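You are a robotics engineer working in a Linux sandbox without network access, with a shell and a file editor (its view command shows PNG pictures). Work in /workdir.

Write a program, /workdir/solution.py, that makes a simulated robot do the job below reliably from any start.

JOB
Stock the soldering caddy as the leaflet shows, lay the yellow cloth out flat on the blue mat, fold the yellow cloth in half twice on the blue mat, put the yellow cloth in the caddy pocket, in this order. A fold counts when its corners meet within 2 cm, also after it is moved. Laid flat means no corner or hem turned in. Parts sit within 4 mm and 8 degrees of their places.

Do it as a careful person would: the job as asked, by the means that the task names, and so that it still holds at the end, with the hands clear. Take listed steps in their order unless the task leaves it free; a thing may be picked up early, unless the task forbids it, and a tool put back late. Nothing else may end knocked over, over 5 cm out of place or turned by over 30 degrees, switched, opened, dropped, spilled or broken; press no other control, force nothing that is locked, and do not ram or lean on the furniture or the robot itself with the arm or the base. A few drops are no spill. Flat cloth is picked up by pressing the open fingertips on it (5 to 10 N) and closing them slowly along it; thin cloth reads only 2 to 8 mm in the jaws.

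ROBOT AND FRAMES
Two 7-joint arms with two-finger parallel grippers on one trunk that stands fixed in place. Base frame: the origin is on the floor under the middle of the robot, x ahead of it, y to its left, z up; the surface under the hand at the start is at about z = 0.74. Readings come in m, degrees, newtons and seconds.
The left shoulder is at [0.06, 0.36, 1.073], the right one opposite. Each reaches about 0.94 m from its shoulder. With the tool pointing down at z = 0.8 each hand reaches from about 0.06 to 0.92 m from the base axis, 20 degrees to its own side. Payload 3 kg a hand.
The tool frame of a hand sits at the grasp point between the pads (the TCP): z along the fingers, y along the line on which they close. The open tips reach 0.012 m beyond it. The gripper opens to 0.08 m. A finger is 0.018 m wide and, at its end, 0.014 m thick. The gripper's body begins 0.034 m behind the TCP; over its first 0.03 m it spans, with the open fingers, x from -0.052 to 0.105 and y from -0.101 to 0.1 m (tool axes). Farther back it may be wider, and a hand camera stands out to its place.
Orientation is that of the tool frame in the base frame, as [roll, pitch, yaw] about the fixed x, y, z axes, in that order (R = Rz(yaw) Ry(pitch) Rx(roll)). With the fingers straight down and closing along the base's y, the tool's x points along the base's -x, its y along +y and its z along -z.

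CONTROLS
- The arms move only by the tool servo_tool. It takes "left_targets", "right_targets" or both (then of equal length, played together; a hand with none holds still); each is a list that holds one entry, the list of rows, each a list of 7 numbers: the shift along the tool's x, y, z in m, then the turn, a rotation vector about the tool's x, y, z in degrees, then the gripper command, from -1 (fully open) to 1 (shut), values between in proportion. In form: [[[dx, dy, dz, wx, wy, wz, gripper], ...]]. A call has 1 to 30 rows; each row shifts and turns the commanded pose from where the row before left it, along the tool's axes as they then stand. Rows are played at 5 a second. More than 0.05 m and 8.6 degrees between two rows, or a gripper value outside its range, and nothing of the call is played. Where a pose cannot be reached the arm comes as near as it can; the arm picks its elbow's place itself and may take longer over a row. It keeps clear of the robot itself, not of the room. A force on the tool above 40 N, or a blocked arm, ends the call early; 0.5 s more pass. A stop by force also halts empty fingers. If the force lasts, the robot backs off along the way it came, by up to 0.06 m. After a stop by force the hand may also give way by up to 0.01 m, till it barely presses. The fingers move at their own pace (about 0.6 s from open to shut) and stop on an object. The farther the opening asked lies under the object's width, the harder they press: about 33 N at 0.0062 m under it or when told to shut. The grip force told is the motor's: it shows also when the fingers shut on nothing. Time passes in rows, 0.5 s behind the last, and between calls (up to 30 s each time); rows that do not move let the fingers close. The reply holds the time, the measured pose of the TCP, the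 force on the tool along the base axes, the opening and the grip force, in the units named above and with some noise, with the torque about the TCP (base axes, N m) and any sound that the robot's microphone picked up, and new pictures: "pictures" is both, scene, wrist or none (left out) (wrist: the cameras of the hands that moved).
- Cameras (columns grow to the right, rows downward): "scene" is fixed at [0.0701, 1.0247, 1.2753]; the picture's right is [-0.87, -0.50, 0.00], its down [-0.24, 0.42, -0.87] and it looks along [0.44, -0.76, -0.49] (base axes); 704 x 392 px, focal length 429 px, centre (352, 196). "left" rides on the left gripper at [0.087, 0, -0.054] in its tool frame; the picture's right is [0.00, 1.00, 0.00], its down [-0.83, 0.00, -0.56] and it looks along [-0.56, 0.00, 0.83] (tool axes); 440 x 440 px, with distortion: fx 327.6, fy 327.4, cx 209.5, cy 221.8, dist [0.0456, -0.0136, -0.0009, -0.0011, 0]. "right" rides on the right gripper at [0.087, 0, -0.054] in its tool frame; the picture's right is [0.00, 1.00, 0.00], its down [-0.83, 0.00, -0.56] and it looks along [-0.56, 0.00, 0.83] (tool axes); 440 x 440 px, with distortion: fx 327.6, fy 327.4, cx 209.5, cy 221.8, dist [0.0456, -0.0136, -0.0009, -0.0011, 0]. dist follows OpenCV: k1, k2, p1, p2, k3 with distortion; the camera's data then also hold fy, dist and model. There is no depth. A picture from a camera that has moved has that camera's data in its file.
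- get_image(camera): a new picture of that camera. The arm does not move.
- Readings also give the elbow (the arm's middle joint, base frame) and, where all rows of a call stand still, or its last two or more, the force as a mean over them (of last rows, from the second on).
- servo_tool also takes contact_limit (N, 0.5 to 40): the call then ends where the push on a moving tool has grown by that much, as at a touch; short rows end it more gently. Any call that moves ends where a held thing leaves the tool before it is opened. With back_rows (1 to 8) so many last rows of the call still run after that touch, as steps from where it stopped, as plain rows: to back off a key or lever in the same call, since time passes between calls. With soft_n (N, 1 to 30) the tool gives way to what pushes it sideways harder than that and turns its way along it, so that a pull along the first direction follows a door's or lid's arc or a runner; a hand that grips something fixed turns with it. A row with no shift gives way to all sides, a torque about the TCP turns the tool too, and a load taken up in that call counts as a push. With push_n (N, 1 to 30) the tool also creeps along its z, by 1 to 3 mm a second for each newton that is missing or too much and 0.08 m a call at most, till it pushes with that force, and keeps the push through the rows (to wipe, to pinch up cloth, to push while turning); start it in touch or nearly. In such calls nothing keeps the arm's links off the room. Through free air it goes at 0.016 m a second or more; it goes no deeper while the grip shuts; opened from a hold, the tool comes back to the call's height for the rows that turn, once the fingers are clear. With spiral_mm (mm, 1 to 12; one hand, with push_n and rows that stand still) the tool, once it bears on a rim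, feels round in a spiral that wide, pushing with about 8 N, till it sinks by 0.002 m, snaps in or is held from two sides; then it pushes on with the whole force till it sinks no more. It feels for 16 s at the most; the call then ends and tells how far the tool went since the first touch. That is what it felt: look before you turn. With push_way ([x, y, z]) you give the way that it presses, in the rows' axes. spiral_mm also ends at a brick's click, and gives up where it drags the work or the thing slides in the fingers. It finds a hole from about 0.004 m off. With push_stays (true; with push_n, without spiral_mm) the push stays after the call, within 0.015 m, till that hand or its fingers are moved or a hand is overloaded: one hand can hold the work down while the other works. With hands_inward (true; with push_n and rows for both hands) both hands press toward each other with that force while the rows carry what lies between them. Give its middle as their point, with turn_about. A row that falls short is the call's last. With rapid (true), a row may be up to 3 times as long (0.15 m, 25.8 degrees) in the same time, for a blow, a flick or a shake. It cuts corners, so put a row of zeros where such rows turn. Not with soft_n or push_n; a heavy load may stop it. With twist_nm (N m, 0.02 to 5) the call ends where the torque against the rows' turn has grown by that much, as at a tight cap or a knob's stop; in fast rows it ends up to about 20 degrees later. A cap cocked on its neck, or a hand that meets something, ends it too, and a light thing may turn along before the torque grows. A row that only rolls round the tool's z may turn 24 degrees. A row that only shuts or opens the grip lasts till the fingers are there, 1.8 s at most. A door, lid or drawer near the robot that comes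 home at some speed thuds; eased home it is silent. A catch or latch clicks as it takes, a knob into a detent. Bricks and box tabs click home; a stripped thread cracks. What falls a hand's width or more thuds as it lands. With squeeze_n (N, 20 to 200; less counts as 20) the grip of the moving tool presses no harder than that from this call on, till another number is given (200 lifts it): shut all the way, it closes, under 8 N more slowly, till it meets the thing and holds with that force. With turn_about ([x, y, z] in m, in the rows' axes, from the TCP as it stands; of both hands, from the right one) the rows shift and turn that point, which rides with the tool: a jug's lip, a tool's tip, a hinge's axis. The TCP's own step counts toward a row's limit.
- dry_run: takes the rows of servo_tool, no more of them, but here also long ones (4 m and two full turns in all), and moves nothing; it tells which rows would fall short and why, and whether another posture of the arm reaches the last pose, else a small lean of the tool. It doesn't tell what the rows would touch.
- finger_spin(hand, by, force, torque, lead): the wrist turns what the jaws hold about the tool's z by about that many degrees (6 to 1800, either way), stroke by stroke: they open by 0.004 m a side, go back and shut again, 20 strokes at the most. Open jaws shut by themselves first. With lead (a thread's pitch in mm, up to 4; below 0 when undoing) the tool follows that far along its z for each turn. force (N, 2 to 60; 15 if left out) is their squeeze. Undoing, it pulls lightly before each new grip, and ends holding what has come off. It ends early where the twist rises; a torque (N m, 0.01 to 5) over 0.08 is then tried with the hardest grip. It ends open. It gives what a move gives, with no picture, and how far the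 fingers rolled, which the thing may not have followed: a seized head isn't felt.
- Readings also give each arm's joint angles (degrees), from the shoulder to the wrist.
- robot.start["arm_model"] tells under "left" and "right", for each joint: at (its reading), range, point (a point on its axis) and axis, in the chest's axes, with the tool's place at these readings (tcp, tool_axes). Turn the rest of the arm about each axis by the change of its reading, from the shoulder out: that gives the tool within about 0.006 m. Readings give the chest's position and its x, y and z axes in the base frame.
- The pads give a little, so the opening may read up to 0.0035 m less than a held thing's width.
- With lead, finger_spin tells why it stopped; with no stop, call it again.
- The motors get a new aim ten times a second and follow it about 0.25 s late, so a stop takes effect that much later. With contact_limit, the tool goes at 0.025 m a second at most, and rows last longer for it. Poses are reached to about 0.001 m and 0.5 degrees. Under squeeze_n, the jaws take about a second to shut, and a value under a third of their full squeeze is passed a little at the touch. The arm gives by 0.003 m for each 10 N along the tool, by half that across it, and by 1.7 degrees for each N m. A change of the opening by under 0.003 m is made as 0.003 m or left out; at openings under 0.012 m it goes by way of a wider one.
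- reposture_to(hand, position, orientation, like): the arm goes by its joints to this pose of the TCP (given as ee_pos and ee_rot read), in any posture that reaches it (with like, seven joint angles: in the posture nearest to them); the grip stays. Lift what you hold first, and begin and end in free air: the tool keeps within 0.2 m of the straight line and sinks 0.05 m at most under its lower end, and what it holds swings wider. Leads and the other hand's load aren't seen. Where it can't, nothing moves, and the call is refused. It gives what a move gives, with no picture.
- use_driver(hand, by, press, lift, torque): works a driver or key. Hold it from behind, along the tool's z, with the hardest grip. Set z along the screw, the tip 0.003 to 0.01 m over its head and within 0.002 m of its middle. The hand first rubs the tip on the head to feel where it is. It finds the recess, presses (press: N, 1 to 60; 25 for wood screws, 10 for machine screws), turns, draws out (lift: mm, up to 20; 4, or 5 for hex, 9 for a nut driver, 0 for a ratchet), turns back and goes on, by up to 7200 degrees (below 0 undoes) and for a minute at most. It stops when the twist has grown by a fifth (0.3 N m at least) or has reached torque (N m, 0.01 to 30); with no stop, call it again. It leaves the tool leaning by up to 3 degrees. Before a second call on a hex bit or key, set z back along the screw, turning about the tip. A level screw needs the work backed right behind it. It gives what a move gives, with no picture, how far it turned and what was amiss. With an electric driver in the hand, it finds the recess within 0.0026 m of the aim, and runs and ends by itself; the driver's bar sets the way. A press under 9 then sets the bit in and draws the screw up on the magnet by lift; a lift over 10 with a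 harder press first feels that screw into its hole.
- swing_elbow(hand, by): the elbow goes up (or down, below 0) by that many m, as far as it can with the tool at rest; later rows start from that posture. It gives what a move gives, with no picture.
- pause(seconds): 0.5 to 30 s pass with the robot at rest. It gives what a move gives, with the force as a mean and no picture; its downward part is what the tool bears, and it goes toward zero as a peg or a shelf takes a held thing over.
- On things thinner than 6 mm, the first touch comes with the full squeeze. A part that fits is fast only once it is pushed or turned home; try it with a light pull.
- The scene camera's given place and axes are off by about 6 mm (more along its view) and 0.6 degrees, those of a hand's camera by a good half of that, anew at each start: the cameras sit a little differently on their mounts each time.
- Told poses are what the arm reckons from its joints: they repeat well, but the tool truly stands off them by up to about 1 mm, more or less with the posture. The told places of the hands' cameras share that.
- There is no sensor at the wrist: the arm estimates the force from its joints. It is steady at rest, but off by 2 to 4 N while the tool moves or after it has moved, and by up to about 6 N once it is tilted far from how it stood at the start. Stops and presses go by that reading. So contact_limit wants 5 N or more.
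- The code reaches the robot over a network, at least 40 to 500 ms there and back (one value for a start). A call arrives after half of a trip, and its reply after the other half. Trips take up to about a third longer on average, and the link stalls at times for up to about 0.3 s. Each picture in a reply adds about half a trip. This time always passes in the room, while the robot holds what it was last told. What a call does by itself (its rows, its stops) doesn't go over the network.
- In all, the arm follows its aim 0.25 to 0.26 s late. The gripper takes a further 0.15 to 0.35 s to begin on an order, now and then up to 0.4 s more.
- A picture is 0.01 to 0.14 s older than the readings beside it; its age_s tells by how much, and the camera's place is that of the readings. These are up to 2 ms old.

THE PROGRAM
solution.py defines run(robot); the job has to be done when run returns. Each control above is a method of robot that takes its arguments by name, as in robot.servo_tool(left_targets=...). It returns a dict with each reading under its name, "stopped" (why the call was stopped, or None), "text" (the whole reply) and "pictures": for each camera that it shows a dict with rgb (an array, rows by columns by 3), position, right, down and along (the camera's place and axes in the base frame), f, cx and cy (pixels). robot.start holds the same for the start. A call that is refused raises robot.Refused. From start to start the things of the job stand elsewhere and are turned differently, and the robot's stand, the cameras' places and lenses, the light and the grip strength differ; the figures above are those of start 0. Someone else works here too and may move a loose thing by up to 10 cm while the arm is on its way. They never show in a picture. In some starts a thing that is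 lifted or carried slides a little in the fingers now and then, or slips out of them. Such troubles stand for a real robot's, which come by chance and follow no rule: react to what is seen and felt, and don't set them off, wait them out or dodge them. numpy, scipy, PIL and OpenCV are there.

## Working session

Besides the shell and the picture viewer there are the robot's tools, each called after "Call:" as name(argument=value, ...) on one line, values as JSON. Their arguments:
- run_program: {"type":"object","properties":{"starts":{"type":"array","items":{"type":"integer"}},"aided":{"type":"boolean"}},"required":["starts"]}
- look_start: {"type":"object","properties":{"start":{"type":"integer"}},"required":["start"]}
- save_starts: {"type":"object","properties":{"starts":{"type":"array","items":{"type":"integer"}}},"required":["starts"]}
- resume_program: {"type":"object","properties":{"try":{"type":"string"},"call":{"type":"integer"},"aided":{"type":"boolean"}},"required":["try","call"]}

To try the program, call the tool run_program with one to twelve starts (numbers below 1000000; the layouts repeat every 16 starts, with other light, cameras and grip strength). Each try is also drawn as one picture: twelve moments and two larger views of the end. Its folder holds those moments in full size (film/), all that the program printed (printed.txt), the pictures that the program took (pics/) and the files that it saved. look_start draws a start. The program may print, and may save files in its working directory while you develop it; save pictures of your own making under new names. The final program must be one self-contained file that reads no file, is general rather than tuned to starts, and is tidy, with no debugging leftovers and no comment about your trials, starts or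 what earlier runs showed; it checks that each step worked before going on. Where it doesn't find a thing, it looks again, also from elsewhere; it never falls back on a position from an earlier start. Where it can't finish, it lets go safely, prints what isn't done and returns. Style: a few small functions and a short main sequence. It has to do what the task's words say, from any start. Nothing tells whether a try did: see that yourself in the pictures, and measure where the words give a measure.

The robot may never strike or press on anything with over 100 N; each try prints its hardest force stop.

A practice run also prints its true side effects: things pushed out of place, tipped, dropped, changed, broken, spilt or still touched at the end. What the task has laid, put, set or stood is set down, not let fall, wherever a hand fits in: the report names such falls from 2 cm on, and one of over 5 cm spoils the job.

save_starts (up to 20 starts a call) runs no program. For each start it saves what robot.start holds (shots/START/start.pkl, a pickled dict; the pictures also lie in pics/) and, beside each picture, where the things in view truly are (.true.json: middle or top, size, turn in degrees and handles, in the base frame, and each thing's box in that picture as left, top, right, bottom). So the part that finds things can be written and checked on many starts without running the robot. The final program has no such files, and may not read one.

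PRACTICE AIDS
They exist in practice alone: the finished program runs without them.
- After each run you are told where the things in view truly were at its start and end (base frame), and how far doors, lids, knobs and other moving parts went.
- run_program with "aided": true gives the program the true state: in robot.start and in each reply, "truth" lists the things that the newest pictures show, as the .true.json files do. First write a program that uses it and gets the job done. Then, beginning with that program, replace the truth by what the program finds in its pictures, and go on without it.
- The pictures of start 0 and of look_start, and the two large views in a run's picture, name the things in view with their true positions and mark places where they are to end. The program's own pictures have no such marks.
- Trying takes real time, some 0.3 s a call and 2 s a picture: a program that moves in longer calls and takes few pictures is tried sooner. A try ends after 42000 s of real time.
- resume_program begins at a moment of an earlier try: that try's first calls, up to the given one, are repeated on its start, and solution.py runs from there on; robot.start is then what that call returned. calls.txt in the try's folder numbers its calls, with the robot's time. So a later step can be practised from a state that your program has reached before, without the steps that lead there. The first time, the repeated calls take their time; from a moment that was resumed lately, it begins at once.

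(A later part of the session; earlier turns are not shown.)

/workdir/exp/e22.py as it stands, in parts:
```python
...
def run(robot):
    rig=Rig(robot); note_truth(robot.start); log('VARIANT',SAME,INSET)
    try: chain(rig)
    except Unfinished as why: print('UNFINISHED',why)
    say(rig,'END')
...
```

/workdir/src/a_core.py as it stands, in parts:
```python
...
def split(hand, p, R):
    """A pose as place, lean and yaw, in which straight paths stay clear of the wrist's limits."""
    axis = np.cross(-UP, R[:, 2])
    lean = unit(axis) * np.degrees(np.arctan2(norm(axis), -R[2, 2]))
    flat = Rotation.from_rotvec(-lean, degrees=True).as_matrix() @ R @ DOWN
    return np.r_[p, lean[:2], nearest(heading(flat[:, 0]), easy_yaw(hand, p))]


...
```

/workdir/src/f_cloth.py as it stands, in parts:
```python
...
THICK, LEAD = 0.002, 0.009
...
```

View /workdir/v/m.png

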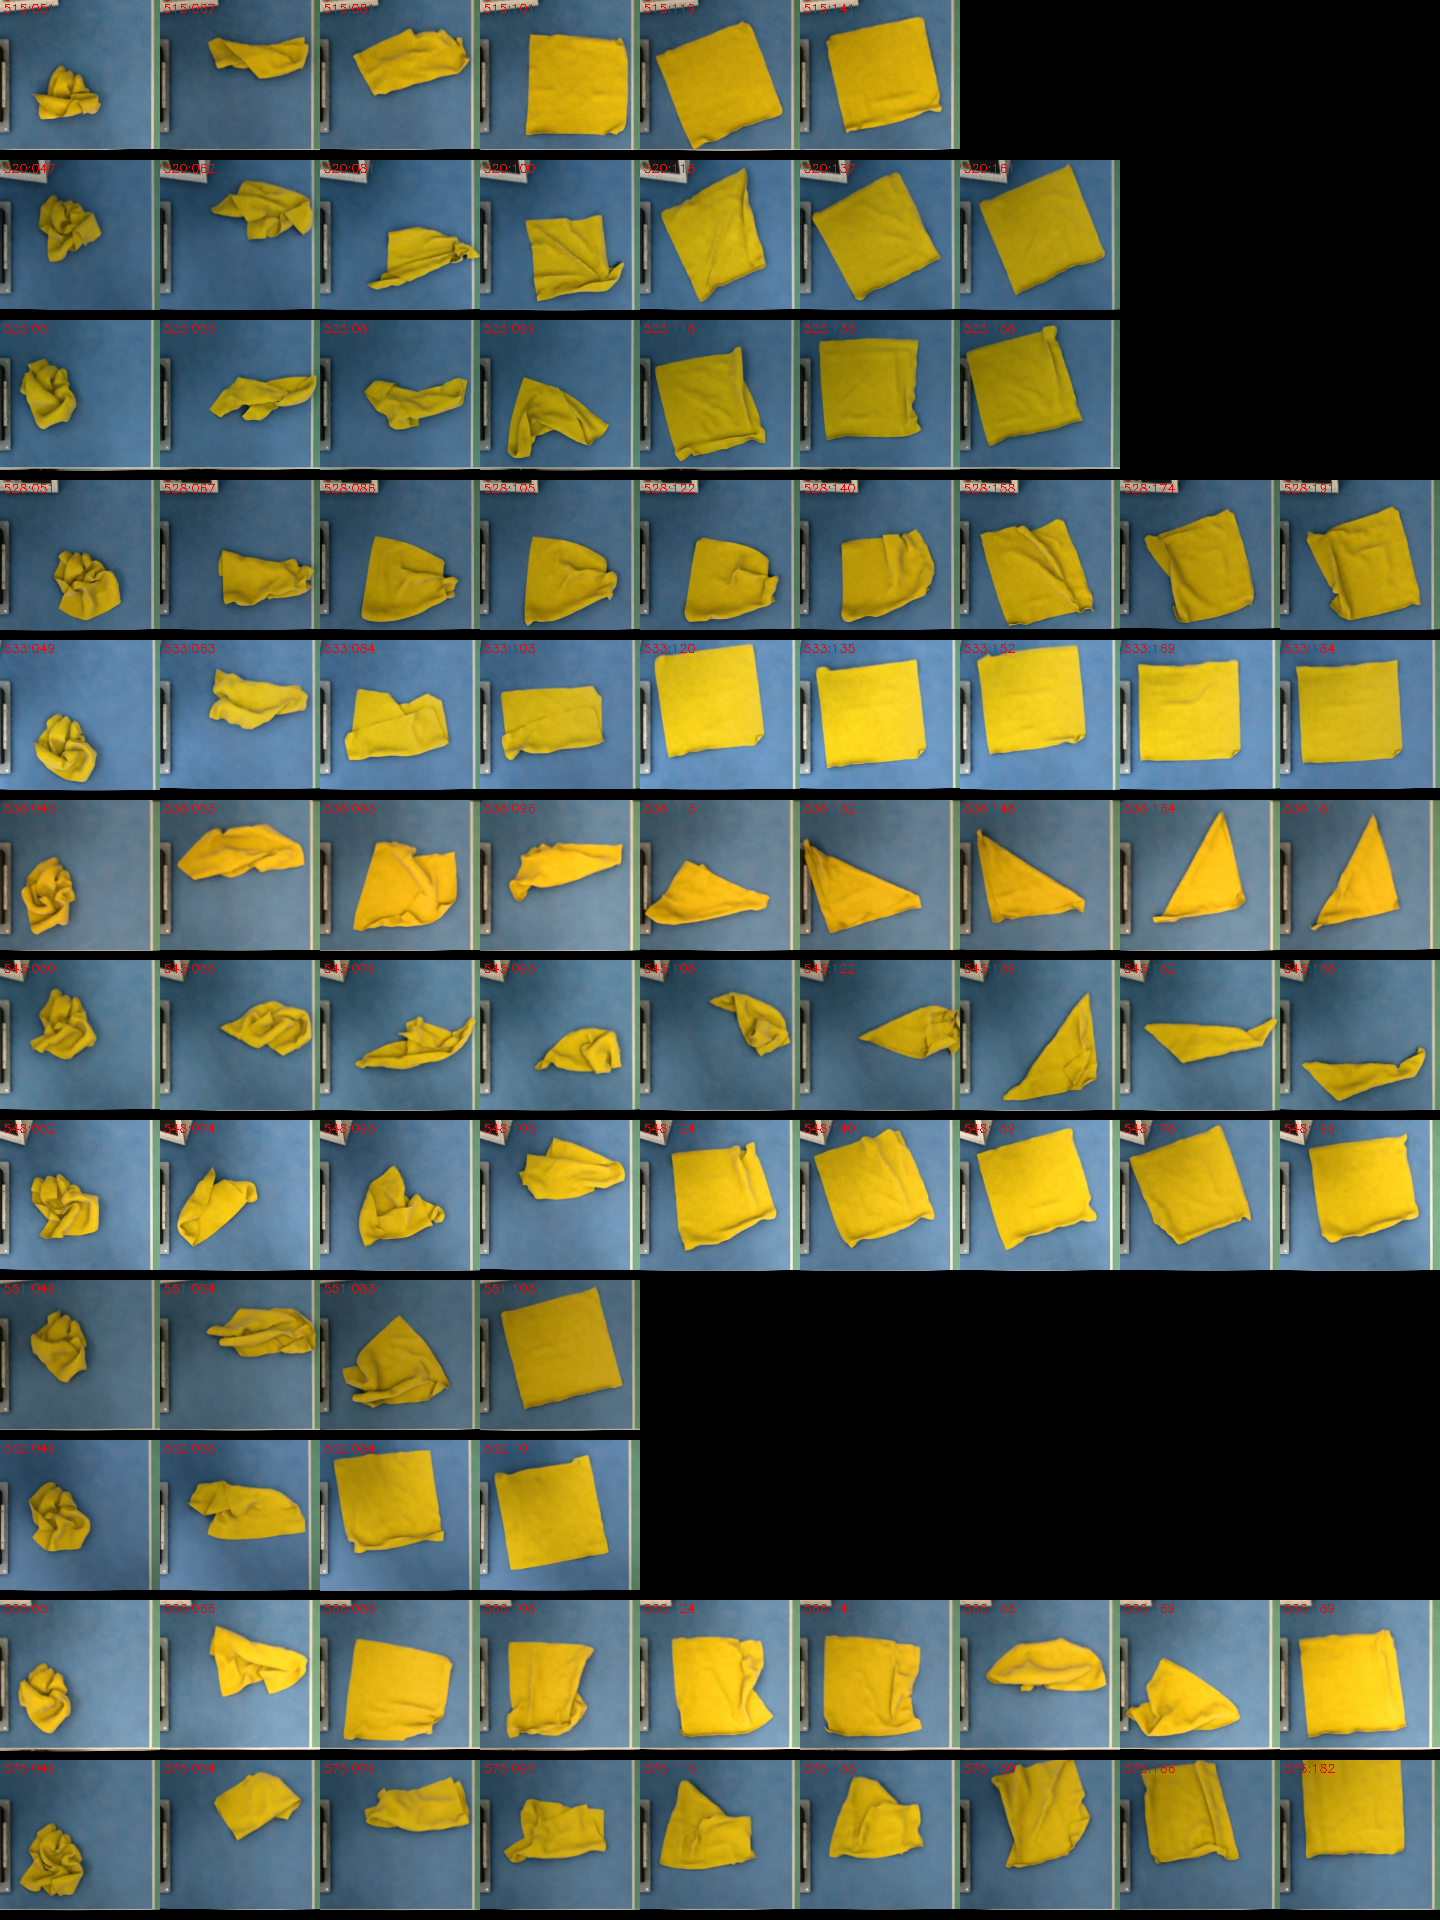

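```bash
cd /workdir
cat > mp.py <<'E'
#!/usr/bin/env python3
# mp.py cols scale crop(y0:y1 or -) RUN:name,name ...   names like 125r, or -3l (3rd picture of that camera from the end)
import sys,glob,cv2,numpy as np,os
cols=int(sys.argv[1]); sc=float(sys.argv[2]); y0,y1=(0,440) if sys.argv[3]=='-' else map(int,sys.argv[3].split(':')); ims=[]
for a in sys.argv[4:]:
    r,names=a.split(':'); run=sorted(glob.glob('runs/'+r.replace('_','_start')+'*'))[0]
    for n in names.split(','):
        cam={'l':'left','r':'right'}[n[-1]]; k=int(n[:-1]); f=sorted(glob.glob(f'{run}/pics/*_{cam}.png'))[k] if k<0 else f'{run}/pics/{k:03d}_{cam}.png'
        im=cv2.imread(f)[::-1,::-1][y0:y1]; im=cv2.resize(im,None,fx=sc,fy=sc,interpolation=cv2.INTER_AREA if sc<1 else cv2.INTER_CUBIC)
        cv2.putText(im,run[-3:]+':'+os.path.basename(f)[:5],(3,im.shape[0]-5),0,.45,(0,0,255),1); ims.append(im)
while len(ims)%cols: ims.append(ims[0]*0)
cv2.imwrite('v/m.png',np.vstack([np.hstack(ims[i:i+cols]) for i in range(0,len(ims),cols)]))
E
chmod +x mp.py; ./mp.py 4 .9 0:260 033_551:-6l,-5l,-4l,-1l 033_562:-6l,-5l,-4l,-1l 033_525:-6l,-5l,-4l,-1l 033_520:-6l,-5l,-4l,-1l
```

```text
(no output)
```

View /workdir/v/m.png

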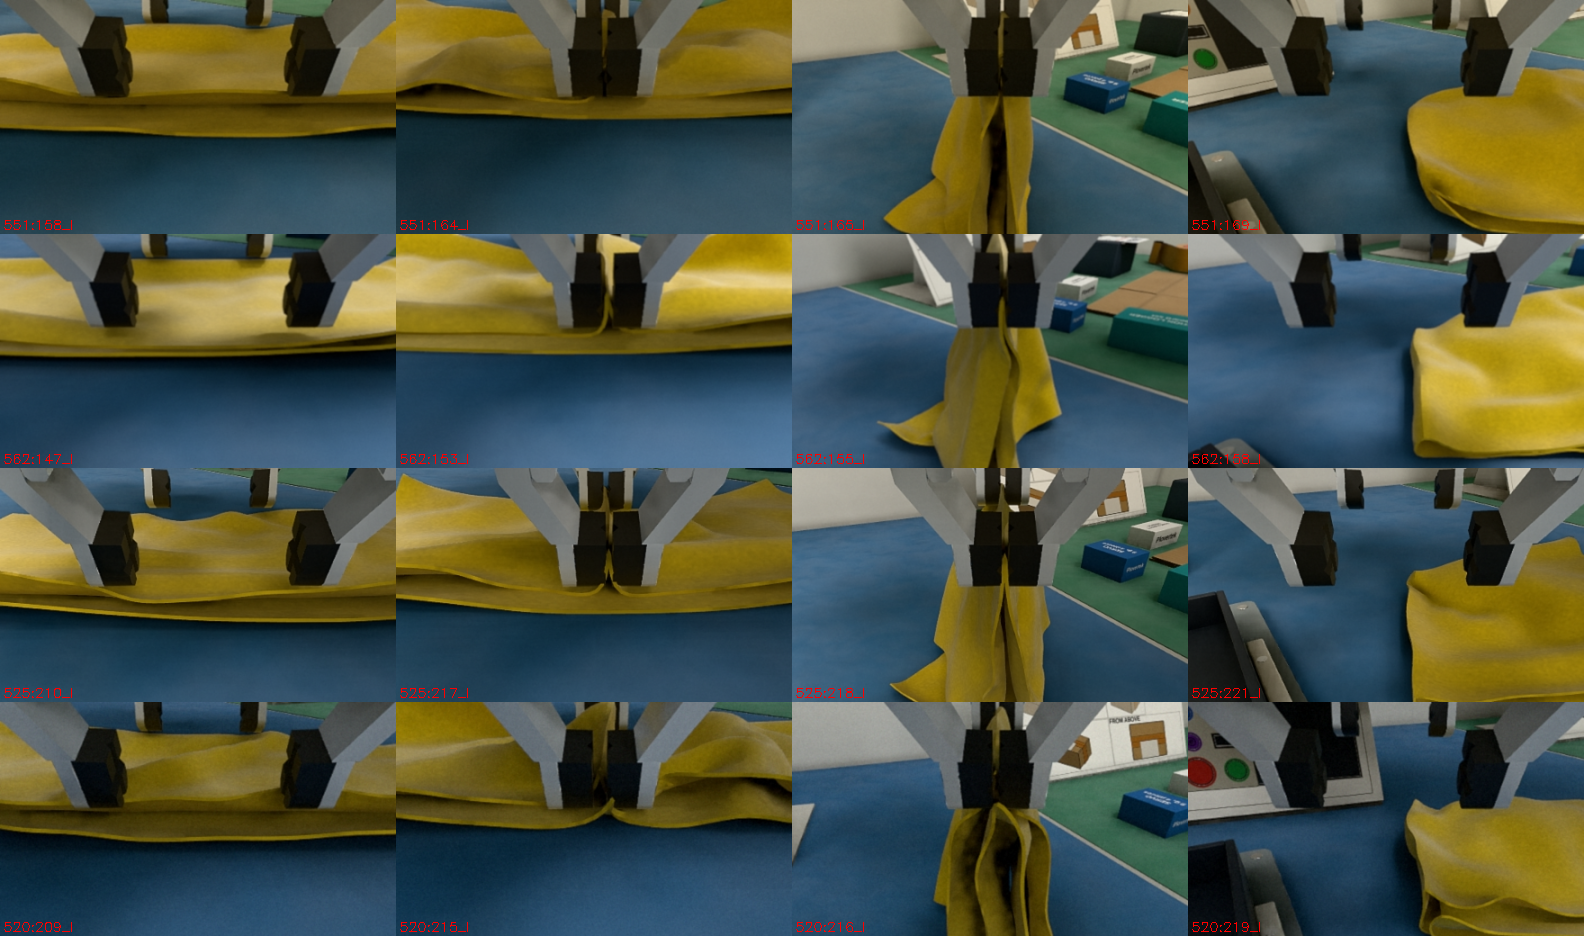

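```bash
cd /workdir && wc -l src/*.py exp/*.py
```

```text
   295 src/a_core.py
   116 src/b_view.py
    52 src/b_view_old.py
    31 src/c_bench.py
    31 src/c_bench_old.py
    99 src/c_parts.py
    96 src/core0.py
    83 src/d_bench.py
   148 src/d_find.py
   351 src/d_stock.py
   285 src/e_cloth.py
    93 src/e_shape.py
    77 src/e_shape_028.py
   368 src/f_cloth.py
   256 src/f_cloth_021.py
   317 src/f_cloth_024.py
   356 src/f_cloth_028.py
    34 src/view0.py
    26 exp/dbg.py
    20 exp/e1.py
    17 exp/e10.py
    33 exp/e11.py
    25 exp/e12.py
    17 exp/e13.py
    35 exp/e14.py
    20 exp/e15.py
    21 exp/e16.py
    32 exp/e17.py
    21 exp/e18.py
    19 exp/e19.py
    32 exp/e2.py
     8 exp/e20.py
    43 exp/e21.py
    36 exp/e22.py
    23 exp/e3.py
    72 exp/e4.py
    22 exp/e5.py
    83 exp/e6.py
     9 exp/e7.py
    28 exp/e8.py
    41 exp/e9.py
    32 exp/r1.py
    39 exp/r2.py
    54 exp/r3.py
    14 exp/res.py
  3910 total
```

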